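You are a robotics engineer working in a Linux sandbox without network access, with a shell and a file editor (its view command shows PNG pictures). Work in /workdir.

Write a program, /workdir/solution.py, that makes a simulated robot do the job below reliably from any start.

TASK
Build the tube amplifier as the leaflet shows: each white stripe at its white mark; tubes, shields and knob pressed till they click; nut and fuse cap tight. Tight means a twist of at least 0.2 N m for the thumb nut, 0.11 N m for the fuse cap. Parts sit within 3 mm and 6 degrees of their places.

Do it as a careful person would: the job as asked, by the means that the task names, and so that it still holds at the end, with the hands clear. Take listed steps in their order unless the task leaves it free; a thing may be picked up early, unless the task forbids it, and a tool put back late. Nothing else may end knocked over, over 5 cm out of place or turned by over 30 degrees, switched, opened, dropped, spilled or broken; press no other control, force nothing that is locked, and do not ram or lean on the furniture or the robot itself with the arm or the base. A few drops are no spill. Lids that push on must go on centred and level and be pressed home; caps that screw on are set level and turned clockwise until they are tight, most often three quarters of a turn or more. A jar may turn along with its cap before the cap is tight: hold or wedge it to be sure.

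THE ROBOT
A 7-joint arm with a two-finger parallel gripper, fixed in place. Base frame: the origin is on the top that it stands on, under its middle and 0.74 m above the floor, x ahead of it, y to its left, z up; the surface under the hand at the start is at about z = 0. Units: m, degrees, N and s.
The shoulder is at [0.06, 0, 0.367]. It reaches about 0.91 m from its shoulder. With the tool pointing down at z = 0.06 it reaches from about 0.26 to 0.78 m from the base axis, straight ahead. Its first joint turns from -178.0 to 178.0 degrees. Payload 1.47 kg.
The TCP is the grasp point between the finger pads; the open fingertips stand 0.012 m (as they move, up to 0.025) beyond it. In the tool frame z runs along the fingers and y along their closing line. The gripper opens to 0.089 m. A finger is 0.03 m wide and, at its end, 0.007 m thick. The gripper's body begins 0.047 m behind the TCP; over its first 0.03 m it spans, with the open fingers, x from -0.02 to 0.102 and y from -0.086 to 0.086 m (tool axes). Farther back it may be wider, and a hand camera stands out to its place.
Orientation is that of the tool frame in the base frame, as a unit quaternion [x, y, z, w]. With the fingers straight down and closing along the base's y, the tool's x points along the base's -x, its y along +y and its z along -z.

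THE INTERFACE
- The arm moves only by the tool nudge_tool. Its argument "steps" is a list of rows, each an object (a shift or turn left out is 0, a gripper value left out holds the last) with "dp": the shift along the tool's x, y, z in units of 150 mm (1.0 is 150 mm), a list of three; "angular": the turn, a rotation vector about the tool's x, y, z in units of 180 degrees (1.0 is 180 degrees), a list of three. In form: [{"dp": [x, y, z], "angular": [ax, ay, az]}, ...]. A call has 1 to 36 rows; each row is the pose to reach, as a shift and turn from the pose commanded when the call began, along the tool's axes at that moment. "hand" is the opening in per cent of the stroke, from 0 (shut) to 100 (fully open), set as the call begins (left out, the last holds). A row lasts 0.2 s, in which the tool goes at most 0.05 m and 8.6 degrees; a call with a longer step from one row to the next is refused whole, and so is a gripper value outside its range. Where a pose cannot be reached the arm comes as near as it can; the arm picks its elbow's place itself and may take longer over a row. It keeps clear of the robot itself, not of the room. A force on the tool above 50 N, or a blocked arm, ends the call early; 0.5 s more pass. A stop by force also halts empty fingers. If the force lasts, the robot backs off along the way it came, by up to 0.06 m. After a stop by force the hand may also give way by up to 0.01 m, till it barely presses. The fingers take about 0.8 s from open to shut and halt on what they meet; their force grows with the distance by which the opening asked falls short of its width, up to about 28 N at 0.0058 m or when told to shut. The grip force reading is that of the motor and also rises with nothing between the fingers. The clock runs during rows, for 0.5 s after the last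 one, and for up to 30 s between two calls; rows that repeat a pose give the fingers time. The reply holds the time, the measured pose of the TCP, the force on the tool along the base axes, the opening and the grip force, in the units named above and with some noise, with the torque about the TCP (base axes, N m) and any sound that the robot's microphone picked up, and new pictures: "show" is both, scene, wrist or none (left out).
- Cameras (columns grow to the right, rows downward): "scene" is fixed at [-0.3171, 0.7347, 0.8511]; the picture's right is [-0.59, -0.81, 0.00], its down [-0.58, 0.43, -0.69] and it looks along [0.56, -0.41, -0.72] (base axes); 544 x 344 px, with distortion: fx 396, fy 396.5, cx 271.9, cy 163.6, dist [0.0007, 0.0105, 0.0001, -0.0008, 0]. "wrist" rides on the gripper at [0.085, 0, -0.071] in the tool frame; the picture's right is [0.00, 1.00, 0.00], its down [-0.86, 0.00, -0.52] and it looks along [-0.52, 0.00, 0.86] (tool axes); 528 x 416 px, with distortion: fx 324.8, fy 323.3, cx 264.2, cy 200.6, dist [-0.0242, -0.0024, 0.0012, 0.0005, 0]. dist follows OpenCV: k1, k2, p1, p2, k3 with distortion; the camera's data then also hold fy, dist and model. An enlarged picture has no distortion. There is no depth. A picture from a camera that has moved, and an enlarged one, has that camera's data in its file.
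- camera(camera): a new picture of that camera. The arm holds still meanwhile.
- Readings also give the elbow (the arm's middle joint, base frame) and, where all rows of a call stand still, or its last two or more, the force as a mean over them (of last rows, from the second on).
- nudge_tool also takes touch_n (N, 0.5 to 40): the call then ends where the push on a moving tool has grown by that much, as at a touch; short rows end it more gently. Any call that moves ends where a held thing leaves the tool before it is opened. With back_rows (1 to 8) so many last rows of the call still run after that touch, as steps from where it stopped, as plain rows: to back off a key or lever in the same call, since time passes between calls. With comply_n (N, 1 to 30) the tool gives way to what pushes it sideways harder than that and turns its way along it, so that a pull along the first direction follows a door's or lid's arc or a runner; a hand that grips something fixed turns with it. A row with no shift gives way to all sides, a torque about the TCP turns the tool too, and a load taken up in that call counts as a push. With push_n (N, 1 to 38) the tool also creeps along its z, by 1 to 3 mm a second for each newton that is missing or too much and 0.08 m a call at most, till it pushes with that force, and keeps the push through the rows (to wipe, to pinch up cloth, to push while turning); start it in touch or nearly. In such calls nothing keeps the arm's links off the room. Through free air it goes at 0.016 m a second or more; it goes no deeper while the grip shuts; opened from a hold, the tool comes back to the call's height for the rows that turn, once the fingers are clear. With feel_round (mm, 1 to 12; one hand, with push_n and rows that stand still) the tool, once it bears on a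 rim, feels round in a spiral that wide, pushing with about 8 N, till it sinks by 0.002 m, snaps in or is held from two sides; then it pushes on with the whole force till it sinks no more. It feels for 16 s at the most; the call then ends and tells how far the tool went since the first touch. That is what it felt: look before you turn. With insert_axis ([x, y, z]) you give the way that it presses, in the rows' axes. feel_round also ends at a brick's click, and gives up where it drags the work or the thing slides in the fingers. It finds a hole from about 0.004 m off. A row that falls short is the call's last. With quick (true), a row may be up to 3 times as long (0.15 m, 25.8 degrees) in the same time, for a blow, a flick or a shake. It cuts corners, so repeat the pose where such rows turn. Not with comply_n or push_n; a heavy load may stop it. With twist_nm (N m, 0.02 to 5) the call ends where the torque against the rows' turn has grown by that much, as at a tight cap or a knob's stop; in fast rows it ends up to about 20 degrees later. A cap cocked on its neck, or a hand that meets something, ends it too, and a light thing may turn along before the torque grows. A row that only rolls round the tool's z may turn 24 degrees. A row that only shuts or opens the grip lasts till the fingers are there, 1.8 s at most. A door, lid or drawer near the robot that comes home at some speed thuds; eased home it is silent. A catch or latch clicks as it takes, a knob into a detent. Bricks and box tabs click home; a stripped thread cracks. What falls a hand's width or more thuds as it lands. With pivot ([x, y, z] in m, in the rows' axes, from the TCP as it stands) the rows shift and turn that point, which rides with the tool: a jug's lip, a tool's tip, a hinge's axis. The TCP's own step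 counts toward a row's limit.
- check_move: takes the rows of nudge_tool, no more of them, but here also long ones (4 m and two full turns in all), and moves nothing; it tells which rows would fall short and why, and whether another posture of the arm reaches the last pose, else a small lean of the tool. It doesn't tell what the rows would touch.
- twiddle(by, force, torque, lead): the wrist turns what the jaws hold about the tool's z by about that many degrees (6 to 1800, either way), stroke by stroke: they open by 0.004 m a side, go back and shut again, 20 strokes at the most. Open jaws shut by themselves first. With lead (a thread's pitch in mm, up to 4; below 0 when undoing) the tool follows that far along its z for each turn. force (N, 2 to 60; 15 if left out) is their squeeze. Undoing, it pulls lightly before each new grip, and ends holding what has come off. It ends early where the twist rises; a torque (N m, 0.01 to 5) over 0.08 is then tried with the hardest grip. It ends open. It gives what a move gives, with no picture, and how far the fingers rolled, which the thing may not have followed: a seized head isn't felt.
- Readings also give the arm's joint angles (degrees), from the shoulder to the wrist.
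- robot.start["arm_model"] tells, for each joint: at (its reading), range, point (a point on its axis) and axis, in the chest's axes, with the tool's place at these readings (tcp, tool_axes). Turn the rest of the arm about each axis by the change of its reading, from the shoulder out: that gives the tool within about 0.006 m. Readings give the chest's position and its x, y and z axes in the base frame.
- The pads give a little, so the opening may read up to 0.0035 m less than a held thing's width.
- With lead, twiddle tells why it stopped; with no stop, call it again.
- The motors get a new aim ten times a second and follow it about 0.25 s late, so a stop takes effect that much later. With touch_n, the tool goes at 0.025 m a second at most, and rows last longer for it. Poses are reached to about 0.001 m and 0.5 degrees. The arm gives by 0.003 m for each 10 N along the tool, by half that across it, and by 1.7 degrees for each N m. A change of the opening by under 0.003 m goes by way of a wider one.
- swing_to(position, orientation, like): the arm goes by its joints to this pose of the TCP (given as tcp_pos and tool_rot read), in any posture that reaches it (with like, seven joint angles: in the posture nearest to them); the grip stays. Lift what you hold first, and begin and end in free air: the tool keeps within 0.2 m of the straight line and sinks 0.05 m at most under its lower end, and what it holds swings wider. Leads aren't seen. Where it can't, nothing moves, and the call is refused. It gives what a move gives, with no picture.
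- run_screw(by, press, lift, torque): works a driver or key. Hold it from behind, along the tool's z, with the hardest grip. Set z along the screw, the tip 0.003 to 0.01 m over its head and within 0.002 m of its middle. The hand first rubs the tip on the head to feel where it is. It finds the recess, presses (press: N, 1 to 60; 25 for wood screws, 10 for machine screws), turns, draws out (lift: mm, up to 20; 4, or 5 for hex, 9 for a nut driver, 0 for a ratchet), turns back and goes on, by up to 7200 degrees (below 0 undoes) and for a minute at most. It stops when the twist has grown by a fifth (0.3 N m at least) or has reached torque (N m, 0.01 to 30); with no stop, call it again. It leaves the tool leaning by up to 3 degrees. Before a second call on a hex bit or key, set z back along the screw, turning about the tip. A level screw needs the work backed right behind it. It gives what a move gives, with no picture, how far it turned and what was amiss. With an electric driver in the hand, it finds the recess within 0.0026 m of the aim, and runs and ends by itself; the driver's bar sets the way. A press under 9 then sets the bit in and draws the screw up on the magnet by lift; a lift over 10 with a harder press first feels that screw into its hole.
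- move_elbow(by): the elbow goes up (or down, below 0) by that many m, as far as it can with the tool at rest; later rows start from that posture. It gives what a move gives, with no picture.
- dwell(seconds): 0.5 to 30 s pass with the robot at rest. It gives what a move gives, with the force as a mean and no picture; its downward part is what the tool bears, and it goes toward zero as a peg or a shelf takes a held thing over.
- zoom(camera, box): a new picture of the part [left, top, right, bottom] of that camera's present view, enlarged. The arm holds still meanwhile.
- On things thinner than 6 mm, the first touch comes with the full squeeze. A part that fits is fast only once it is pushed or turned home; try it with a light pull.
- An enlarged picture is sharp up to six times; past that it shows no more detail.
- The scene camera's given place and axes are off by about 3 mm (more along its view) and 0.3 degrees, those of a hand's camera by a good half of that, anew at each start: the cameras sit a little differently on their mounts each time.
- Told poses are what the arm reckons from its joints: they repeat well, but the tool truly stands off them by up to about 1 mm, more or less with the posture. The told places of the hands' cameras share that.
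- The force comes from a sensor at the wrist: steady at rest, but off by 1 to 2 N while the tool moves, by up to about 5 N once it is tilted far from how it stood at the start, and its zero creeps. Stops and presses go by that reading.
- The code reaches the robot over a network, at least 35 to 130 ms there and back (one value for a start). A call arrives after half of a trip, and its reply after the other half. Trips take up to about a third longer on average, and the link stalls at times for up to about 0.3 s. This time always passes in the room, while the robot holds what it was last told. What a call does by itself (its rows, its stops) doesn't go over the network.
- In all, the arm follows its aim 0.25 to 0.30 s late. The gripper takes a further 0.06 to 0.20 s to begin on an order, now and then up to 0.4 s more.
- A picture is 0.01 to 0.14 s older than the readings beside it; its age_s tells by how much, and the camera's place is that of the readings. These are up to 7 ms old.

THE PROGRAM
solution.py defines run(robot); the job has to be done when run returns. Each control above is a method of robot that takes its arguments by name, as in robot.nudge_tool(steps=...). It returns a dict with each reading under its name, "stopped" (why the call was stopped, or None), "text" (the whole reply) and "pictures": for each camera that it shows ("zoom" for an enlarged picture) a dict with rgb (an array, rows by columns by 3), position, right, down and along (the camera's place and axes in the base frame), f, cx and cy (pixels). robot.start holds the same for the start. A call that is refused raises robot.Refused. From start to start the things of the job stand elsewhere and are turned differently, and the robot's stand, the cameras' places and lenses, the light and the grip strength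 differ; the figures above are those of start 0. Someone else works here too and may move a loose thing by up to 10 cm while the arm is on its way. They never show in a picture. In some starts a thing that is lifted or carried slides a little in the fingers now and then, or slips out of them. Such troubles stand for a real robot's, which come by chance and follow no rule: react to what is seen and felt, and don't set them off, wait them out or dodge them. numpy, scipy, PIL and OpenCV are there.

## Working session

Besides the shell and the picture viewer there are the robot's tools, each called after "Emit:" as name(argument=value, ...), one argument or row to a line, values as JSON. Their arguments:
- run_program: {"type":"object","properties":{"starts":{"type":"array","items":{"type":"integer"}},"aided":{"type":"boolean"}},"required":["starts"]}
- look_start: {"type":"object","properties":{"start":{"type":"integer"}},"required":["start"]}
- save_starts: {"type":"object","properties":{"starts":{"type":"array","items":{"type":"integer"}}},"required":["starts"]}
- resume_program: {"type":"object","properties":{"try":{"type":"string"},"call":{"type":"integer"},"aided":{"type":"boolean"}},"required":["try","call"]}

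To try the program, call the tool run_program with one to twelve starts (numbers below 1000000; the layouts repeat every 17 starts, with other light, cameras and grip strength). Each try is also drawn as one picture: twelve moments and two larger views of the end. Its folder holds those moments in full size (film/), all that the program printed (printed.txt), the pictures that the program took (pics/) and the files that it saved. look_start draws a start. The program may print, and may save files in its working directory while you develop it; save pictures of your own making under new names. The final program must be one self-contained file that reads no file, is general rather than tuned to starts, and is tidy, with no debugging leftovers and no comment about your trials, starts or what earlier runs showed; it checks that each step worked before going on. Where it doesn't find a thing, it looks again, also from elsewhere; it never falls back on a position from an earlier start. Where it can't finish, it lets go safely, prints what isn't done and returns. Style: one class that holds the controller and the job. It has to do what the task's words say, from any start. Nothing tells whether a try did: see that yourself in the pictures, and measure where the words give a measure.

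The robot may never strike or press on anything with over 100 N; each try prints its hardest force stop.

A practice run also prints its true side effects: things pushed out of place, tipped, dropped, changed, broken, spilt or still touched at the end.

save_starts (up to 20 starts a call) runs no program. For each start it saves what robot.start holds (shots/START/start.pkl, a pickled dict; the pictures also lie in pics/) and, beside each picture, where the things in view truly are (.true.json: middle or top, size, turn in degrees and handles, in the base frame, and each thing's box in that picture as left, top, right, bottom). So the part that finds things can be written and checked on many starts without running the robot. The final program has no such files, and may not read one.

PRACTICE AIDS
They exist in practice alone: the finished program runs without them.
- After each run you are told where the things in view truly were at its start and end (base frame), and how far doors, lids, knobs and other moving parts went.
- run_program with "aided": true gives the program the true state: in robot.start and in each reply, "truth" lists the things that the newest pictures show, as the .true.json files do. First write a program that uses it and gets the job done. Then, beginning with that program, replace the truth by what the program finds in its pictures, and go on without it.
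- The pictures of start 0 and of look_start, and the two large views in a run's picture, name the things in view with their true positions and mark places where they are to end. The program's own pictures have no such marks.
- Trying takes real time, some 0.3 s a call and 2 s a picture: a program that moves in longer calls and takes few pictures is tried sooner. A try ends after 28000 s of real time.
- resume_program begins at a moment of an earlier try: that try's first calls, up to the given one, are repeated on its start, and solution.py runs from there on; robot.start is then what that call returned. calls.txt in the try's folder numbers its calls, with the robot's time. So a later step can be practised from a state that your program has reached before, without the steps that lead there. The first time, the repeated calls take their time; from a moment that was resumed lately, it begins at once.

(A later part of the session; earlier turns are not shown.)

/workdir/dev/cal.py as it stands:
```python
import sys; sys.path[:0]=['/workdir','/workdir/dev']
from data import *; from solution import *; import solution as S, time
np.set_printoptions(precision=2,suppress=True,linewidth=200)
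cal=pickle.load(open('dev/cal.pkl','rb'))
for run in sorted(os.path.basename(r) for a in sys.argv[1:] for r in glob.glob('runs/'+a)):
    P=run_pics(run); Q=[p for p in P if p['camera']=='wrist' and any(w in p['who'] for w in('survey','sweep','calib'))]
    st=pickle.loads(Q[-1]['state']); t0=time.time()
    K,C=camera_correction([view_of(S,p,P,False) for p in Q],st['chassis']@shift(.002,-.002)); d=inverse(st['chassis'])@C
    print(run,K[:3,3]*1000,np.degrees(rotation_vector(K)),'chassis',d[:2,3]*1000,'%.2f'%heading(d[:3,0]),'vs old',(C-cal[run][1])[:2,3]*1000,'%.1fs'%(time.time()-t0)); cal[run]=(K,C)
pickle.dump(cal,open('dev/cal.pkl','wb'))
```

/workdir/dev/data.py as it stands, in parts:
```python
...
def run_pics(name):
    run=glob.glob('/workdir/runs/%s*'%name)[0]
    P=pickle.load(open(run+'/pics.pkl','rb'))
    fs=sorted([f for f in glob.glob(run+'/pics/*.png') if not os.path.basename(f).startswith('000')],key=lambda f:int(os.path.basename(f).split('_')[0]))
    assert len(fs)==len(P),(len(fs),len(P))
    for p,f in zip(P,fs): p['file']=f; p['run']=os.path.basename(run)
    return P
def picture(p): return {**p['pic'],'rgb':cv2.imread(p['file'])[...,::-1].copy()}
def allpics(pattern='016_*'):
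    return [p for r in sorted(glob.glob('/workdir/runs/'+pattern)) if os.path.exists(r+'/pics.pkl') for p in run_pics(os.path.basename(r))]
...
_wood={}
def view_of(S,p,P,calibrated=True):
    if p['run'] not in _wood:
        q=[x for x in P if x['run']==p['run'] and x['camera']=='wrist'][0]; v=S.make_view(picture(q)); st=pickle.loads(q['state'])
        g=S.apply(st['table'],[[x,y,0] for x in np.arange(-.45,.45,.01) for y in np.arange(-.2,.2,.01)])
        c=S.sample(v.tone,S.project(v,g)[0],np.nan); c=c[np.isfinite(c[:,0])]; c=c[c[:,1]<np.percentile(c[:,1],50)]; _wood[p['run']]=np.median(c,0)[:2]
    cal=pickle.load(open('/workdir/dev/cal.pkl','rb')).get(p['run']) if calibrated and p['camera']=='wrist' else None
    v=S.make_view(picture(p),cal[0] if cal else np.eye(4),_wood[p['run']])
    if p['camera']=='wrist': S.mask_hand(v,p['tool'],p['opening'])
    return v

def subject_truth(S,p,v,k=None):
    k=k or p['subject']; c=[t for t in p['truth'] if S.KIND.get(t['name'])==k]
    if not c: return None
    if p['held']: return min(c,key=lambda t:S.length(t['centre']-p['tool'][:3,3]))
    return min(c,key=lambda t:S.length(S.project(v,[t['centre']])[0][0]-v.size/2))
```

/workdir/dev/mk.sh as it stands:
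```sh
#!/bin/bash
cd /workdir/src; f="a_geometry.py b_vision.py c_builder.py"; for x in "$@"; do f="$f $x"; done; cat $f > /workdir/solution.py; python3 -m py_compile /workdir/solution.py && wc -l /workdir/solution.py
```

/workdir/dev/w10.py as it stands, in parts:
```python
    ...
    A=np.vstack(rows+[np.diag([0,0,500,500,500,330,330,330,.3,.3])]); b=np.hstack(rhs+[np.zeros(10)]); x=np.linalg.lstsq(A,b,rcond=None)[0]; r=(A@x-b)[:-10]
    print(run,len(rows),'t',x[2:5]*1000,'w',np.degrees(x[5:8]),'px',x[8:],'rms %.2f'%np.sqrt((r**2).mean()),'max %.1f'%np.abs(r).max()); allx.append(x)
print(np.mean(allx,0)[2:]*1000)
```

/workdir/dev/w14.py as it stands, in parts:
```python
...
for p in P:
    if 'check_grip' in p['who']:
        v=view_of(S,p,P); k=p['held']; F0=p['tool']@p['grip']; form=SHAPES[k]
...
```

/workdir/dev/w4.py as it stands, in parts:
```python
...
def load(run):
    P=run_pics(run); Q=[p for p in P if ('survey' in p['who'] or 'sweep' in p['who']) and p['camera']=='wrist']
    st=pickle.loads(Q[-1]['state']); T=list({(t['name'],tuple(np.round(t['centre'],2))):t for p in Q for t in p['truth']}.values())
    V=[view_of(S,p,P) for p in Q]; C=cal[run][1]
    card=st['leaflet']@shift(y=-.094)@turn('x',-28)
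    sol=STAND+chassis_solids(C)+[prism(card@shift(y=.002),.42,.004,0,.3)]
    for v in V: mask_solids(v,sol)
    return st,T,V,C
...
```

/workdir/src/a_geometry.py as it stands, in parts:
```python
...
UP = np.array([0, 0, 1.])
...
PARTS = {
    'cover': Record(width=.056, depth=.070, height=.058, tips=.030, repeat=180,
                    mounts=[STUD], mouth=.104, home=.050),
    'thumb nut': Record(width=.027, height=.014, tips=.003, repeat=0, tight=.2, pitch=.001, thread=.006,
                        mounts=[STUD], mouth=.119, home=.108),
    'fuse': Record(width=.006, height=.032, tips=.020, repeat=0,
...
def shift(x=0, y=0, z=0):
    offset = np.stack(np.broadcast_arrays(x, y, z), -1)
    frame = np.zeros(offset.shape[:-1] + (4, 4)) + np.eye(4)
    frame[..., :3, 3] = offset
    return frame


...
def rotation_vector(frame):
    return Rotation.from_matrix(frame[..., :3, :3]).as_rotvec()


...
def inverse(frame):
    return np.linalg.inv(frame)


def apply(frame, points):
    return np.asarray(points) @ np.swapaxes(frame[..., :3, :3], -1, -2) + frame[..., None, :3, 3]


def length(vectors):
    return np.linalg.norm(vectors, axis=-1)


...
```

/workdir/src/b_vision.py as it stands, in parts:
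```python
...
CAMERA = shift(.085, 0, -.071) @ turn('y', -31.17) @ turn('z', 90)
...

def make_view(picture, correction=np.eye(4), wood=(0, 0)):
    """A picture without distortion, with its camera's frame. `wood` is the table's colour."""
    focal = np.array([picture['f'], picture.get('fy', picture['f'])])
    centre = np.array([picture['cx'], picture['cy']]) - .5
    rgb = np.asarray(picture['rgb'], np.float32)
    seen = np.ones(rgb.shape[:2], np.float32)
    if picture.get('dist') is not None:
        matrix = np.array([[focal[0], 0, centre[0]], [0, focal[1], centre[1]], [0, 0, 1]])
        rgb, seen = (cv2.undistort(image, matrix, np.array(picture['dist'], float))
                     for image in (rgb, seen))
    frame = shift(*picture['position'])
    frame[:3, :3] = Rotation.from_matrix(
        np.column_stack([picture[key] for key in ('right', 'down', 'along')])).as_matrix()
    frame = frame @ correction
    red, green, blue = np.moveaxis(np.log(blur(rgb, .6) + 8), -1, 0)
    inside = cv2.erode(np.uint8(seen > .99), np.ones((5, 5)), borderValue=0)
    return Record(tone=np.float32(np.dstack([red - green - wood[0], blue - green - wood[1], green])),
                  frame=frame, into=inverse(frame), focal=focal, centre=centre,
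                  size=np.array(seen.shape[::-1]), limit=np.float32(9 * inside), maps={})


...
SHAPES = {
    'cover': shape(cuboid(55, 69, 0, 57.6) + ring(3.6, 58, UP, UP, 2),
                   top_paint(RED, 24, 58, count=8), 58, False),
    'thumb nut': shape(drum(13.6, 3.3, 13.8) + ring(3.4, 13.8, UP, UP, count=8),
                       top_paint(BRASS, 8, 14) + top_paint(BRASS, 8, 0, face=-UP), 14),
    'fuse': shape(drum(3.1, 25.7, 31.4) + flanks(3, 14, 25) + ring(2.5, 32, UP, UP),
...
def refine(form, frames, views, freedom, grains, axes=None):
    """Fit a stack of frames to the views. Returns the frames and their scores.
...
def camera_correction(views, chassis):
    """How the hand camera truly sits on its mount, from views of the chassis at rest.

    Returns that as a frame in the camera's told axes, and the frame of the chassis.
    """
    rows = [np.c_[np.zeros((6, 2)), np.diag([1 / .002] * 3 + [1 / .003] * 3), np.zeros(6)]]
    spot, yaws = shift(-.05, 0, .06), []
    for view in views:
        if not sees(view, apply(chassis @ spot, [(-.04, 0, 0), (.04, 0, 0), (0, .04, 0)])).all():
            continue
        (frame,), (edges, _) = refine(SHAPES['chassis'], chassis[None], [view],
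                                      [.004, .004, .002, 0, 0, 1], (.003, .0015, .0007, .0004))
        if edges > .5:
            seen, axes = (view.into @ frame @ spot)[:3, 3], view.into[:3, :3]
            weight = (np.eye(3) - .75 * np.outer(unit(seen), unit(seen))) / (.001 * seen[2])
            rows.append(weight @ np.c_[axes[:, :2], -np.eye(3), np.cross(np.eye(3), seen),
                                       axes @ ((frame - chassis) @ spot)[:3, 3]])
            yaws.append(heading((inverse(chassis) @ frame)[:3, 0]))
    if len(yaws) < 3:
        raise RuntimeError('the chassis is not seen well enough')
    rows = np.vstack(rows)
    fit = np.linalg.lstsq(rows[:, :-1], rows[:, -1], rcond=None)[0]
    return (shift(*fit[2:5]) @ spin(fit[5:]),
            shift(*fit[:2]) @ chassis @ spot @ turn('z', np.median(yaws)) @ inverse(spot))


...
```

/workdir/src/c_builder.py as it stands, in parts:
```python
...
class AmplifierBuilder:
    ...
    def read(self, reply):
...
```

View /workdir/pics/a.png

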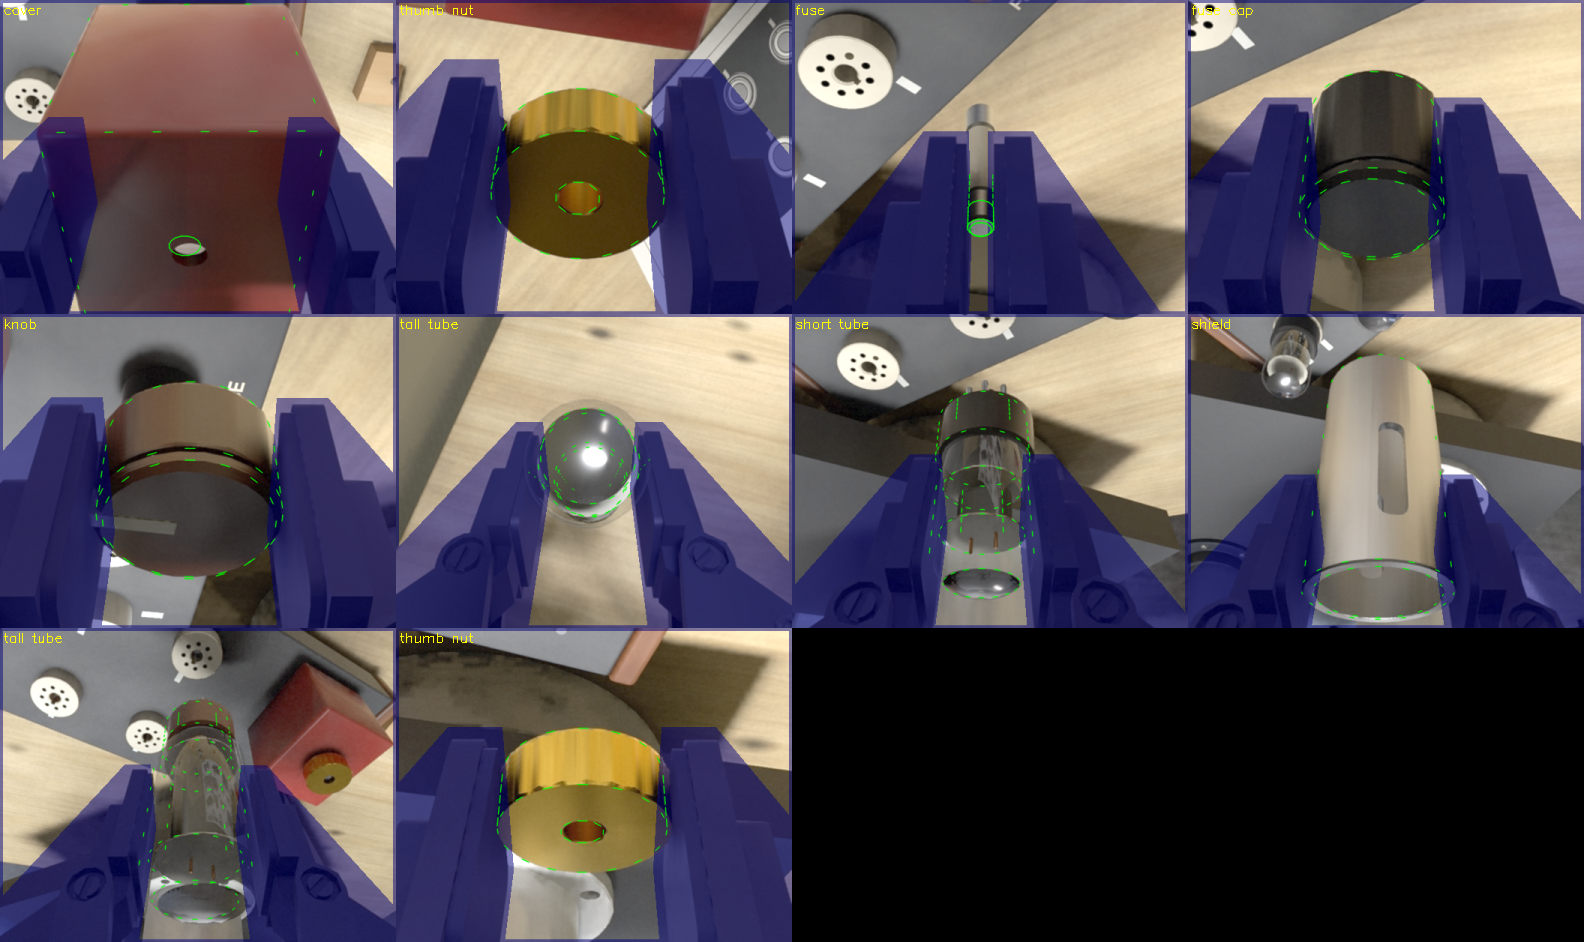

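```bash
cd /workdir && cat > dev/w15.py <<'EOF'
import sys; sys.path[:0]=['/workdir','/workdir/dev']
from data import *; import mont; from solution import *; import solution as S, collections
np.set_printoptions(precision=1,suppress=True,linewidth=200)
P=allpics('016*'); R=collections.defaultdict(list); cal=pickle.load(open('dev/cal.pkl','rb')); E={}
for p in P:
    if 'calib' in p['who']: E[p['run']]=(cal[p['run']][1]-pickle.loads(p['state'])['chassis'])[:2,3]*1000
    if 'check_grip' in p['who'] and p['held']!='fuse':
        v=view_of(S,p,P); k=p['held']; F0=p['tool']@p['grip']; form=SHAPES[k]
        t=subject_truth(S,p,v,k)
        if t is None or length(t['centre']-apply(F0,[PARTS[k].height/2*UP])[0])>.002: continue
        G,sg=refine(form,F0[None],[v],[.002,.002,.002,0,0,0],(.002,.001,.0005,.0003),p['tool'])
        y=p['tool'][:3,1]; told=make_view(picture(p)).frame
        R[p['run']].append([*y[:2],y@(G[0]-F0)[:3,3]*1000,y@(t['centre']-apply(F0,[PARTS[k].height/2*UP])[0])*1000,*(inverse(p['tool'])@told)[:3,3]*1000])
for r,a in R.items():
    a=np.array(a); A=np.c_[a[:,:2],np.ones(len(a))]; x=np.linalg.lstsq(A,a[:,2],rcond=None)[0]; x2=np.linalg.lstsq(A,a[:,3],rcond=None)[0]
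    print(r,len(a),'chassis vision-truth',E[r],'| hand: vision-told: base xy, tool y',x,'rms %.2f'%(A@x-a[:,2]).std(),'| truth-told',x2,'| told cam in tool',a[:,4:].mean(0),a[:,4:].std(0))
EOF
python3 dev/w15.py
```

```text
016_start32 10 chassis vision-truth [1.4 0.6] | hand: vision-told: base xy, tool y [1.2 0.1 0.2] rms 0.07 | truth-told [-0.3 -0.4  0.1] | told cam in tool [ 85.6   0.1 -70.8] [1.  0.5 0.2]
016_start37 25 chassis vision-truth [ 0.9 -1.8] | hand: vision-told: base xy, tool y [-0.3 -2.   0.3] rms 0.28 | truth-told [-0.6 -0.4 -0.4] | told cam in tool [ 85.2   1.1 -70.7] [1.1 0.7 0.2]
016_start38 30 chassis vision-truth [-0.1 -0.2] | hand: vision-told: base xy, tool y [-0.5 -1.2 -0.3] rms 0.29 | truth-told [-0.2  0.   0. ] | told cam in tool [ 84.2  -0.1 -70.6] [0.7 0.7 0.3]
016_start39 21 chassis vision-truth [ 1.1 -1.2] | hand: vision-told: base xy, tool y [ 0.9 -1.4 -0.1] rms 1.40 | truth-told [-0.3  0.1 -0.1] | told cam in tool [ 85.5   0.9 -70.1] [0.7 0.7 0.7]
016_start43 32 chassis vision-truth [0.1 2.4] | hand: vision-told: base xy, tool y [-0.2  1.8 -0.1] rms 0.27 | truth-told [-0.1  0.1  0.5] | told cam in tool [ 85.   -1.4 -70.7] [0.8 0.8 0.4]
016_start47 31 chassis vision-truth [ 2.7 -1. ] | hand: vision-told: base xy, tool y [ 0.6 -1.   0.1] rms 0.20 | truth-told [ 0.6 -0.5 -0.2] | told cam in tool [ 84.9   0.9 -70.6] [0.8 0.4 0.5]
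```

```bash
cd /workdir && cat > dev/w16.py <<'EOF'
import sys; sys.path[:0]=['/workdir','/workdir/dev']
from data import *; from solution import *; import solution as S, collections
np.set_printoptions(precision=2,suppress=True,linewidth=200)
cal=pickle.load(open('dev/cal.pkl','rb'))
for run in sorted(cal)[:14]:
    P=[p for p in run_pics(run) if p['camera']=='wrist']; A=[];b=[];A2=[];b2=[]
    for p in P:
        F=shift(*p['pic']['position']); F[:3,:3]=np.column_stack([p['pic'][k] for k in('right','down','along')]); N=p['tool']@CAMERA
        A.append(np.c_[np.eye(3),N[:3,:3]]); b.append((F-N)[:3,3]*1000); b2.append(np.degrees(rotation_vector(F@inverse(N))))
    A=np.vstack(A); o=[]
    for y in (np.hstack(b),np.hstack(b2)):
        x=np.linalg.lstsq(A,y,rcond=None)[0]; o+=['base',x[:3],'cam',x[3:],'rms %.2f |'%(A@x-y).std()]
    st=pickle.loads(P[8]['state'])
    print(run[-2:],*o,'chassis',(cal[run][1]-st['chassis'])[:2,3]*1000)
EOF
python3 dev/w16.py
```

```text
32 base [ 1.2   0.28 -0.22] cam [ 0.   -0.19  0.16] rms 0.21 | base [-0.02 -0.03  0.03] cam [ 0.02 -0.04  0.06] rms 0.05 | chassis [1.38 0.59]
37 base [-0.07 -1.79  0.06] cam [-0.04 -0.31  0.37] rms 0.25 | base [-0.04  0.07  0.05] cam [ 0.03 -0.02  0.03] rms 0.05 | chassis [ 0.94 -1.79]
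38 base [-0.66 -1.14  0.1 ] cam [ 0.01 -0.32  0.35] rms 0.21 | base [-0.02 -0.02 -0.13] cam [ 0.03  0.02 -0.05] rms 0.05 | chassis [-0.06 -0.22]
39 base [ 0.6  -1.44 -0.08] cam [-0.06 -0.26  0.35] rms 0.28 | base [ 0.04 -0.02 -0.05] cam [ 0.03  0.   -0.02] rms 0.06 | chassis [ 1.11 -1.21]
43 base [-0.15  1.79 -0.21] cam [ 0.02 -0.18  0.15] rms 0.24 | base [-0.02  0.01  0.1 ] cam [ 0.03 -0.    0.  ] rms 0.05 | chassis [0.13 2.42]
47 base [ 0.75 -1.08 -0.08] cam [-0.01 -0.24  0.21] rms 0.23 | base [ 0.05 -0.02 -0.05] cam [ 0.03  0.03 -0.03] rms 0.05 | chassis [ 2.7 -1. ]
68 base [-1.17  0.18  0.04] cam [-0.05 -0.21  0.3 ] rms 0.22 | base [ 0.01 -0.01  0.09] cam [ 0.03 -0.05  0.03] rms 0.06 | chassis [-0.22  1.31]
69 base [0.38 1.26 0.03] cam [ 0.05 -0.36  0.49] rms 0.35 | base [-0.03  0.05  0.01] cam [ 0.05  0.02 -0.07] rms 0.06 | chassis [0.44 1.15]
70 base [-1.02  1.36 -0.4 ] cam [-0.01 -0.02  0.01] rms 0.30 | base [-0.09 -0.03  0.05] cam [ 0.04 -0.02  0.03] rms 0.07 | chassis [-0.63  0.99]
71 base [-0.85  1.24 -0.39] cam [ 0.01 -0.1  -0.  ] rms 0.23 | base [-0.06 -0.04  0.14] cam [ 0.04 -0.06  0.09] rms 0.05 | chassis [-0.29  1.26]
72 base [-0.86 -1.09 -0.08] cam [ 0.07 -0.19  0.27] rms 0.25 | base [-0.02  0.03 -0.03] cam [ 0.03 -0.   -0.02] rms 0.06 | chassis [-0.38 -0.37]
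73 base [-1.42  1.08  0.02] cam [-0.   -0.29  0.36] rms 0.32 | base [ 0.02 -0.17  0.  ] cam [ 0.02  0.01 -0.03] rms 0.05 | chassis [-0.73  1.32]
74 base [ 0.75  1.03 -0.08] cam [ 0.05 -0.18  0.3 ] rms 0.31 | base [ 0.05 -0.07  0.04] cam [ 0.02 -0.05  0.04] rms 0.05 | chassis [1.02 1.5 ]
75 base [-0.1  -1.88  0.27] cam [ 0.06 -0.49  0.52] rms 0.33 | base [0.07 0.04 0.2 ] cam [ 0.02 -0.16  0.2 ] rms 0.06 | chassis [-0.37 -1.35]
```

```bash
cd /workdir && python3 - <<'EOF'
p='/workdir/src/b_vision.py'; s=open(p).read()
s=s.replace('''def make_view(picture, correction=np.eye(4), wood=(0, 0)):
    """A picture without distortion, with its camera's frame. `wood` is the table's colour."""''','''def told_frame(picture):
    frame = shift(*picture['position'])
    frame[:3, :3] = Rotation.from_matrix(
        np.column_stack([picture[key] for key in ('right', 'down', 'along')])).as_matrix()
    return frame


def make_view(picture, frame, wood=(0, 0)):
    """A picture without distortion, taken from this frame. `wood` is the table's colour."""''')
s=s.replace("""    frame = shift(*picture['position'])
    frame[:3, :3] = Rotation.from_matrix(
        np.column_stack([picture[key] for key in ('right', 'down', 'along')])).as_matrix()
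    frame = frame @ correction
""","")
s=s.replace("[1 / .002] * 3","[1 / .003] * 3")
open(p,'w').write(s)
p='/workdir/dev/data.py'; s=open(p).read()
s=s.replace("def view_of(S,p,P,calibrated=True):","def view_of(S,p,P,calibrated=True,hand=True):")
s=s.replace("v=S.make_view(picture(q));","v=S.make_view(picture(q),S.told_frame(q['pic']));")
s=s.replace("v=S.make_view(picture(p),cal[0] if cal else np.eye(4),_wood[p['run']])","""F=S.told_frame(p['pic'])
    if p['camera']=='wrist': F=p['tool']@S.CAMERA@(cal[0] if cal else np.eye(4))
    v=S.make_view(picture(p),F,_wood[p['run']])""")
s=s.replace("if p['camera']=='wrist': S.mask_hand","if p['camera']=='wrist' and hand: S.mask_hand")
open(p,'w').write(s)
EOF
dev/mk.sh y_aided.py; python3 dev/cal.py '019*' '020*' '016*' | cut -c1-90; python3 dev/w15.py | cut -c1-140
```

```text
1452 /workdir/solution.py
016_start32 [ 2.34 -1.5   1.02] [-0.02 -0.02 -0.05] chassis [-0.07  0.43] -0.09 vs old [-1
016_start37 [-1.28  1.04 -1.17] [0.15 0.   0.03] chassis [-1.03  0.98] 0.53 vs old [0.48 1
016_start38 [ 1.09 -2.32 -0.04] [-0.09  0.04 -0.07] chassis [-0.88  0.43] -0.13 vs old [0.
016_start39 [ 0.31 -2.68  2.91] [ 0.08 -0.11  0.01] chassis [-0.27  0.42] 0.33 vs old [-0.
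016_start43 [-1.27 -1.69  0.98] [-0.15 -0.01 -0.02] chassis [-0.47 -0.67] 0.19 vs old [-0.
016_start47 [-0.88 -1.79 -0.87] [ 0.1  -0.22  0.03] chassis [-0.9   1.28] 0.57 vs old [-1.
019_start68 [-0.61 -1.08 -1.31] [-0.08  0.04  0.01] chassis [-0.94  0.84] 0.24 vs old [ 1.
019_start69 [-0.66  1.67 -3.3 ] [ 0.03  0.18 -0.06] chassis [-0.16  0.04] -0.39 vs old [-0
019_start70 [ 1.4  -0.16 -1.77] [ 0.09 -0.08 -0.25] chassis [-0.3  -0.14] -0.37 vs old [ 0
019_start71 [0.89 0.44 0.69] [0.11 0.26 0.03] chassis [-0.34 -0.41] 0.40 vs old [ 0.3  -0.
019_start72 [-0.15 -1.06 -0.6 ] [ 0.04 -0.04  0.17] chassis [-0.83  0.49] 0.18 vs old [0.9
019_start73 [-0.81  0.14  2.52] [ 0.05  0.07 -0.04] chassis [-0.09 -0.16] 0.24 vs old [ 0.
019_start74 [0.12 0.13 1.1 ] [-0.06 -0.02 -0.05] chassis [-0.24 -0.3 ] -0.07 vs old [-1.  
019_start75 [ 1.69 -0.05  1.89] [-0.05 -0.11 -0.11] chassis [-0.29 -0.32] -0.12 vs old [0.
019_start76 [-2.07  0.8   2.05] [-0.21  0.1  -0.09] chassis [ 0.12 -0.43] 0.08 vs old [1.0
020_start77 [-1.35 -0.62  2.28] [ 0.16 -0.08  0.06] chassis [ 0.08 -0.51] 0.45 vs old [1.3
020_start78 [-0.28  1.06  0.26] [-0.12  0.22 -0.23] chassis [-0.84  0.74] 0.21 vs old [ 0.
020_start79 [ 0.02 -2.59 -1.43] [-0.04 -0.03  0.14] chassis [-0.19  0.45] 0.15 vs old [-1.
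020_start80 [ 0.27 -1.63  0.24] [0.03 0.19 0.06] chassis [-0.29 -1.17] -0.02 vs old [-1.3 
020_start81 [-1.17  0.58  1.31] [-0.07 -0.05  0.11] chassis [-0.63  0.29] 0.49 vs old [1.4
020_start82 [-1.34  0.1  -0.88] [ 0.02  0.27 -0.28] chassis [-0.44 -0.8 ] 0.15 vs old [-0.
020_start83 [ 1.57 -1.74  1.01] [ 0.18 -0.27  0.12] chassis [0.19 0.31] 0.10 vs old [-1.16
020_start84 [-1.16  1.33 -0.72] [-0.15  0.06  0.24] chassis [-0.42  0.33] -0.22 vs old [-0Traceback (most recent call last):
  File "/workdir/dev/w15.py", line 12, in <module>
    y=p['tool'][:3,1]; told=make_view(picture(p)).frame
                            ~~~~~~~~~^^^^^^^^^^^^
TypeError: make_view() missing 1 required positional argument: 'frame'
```

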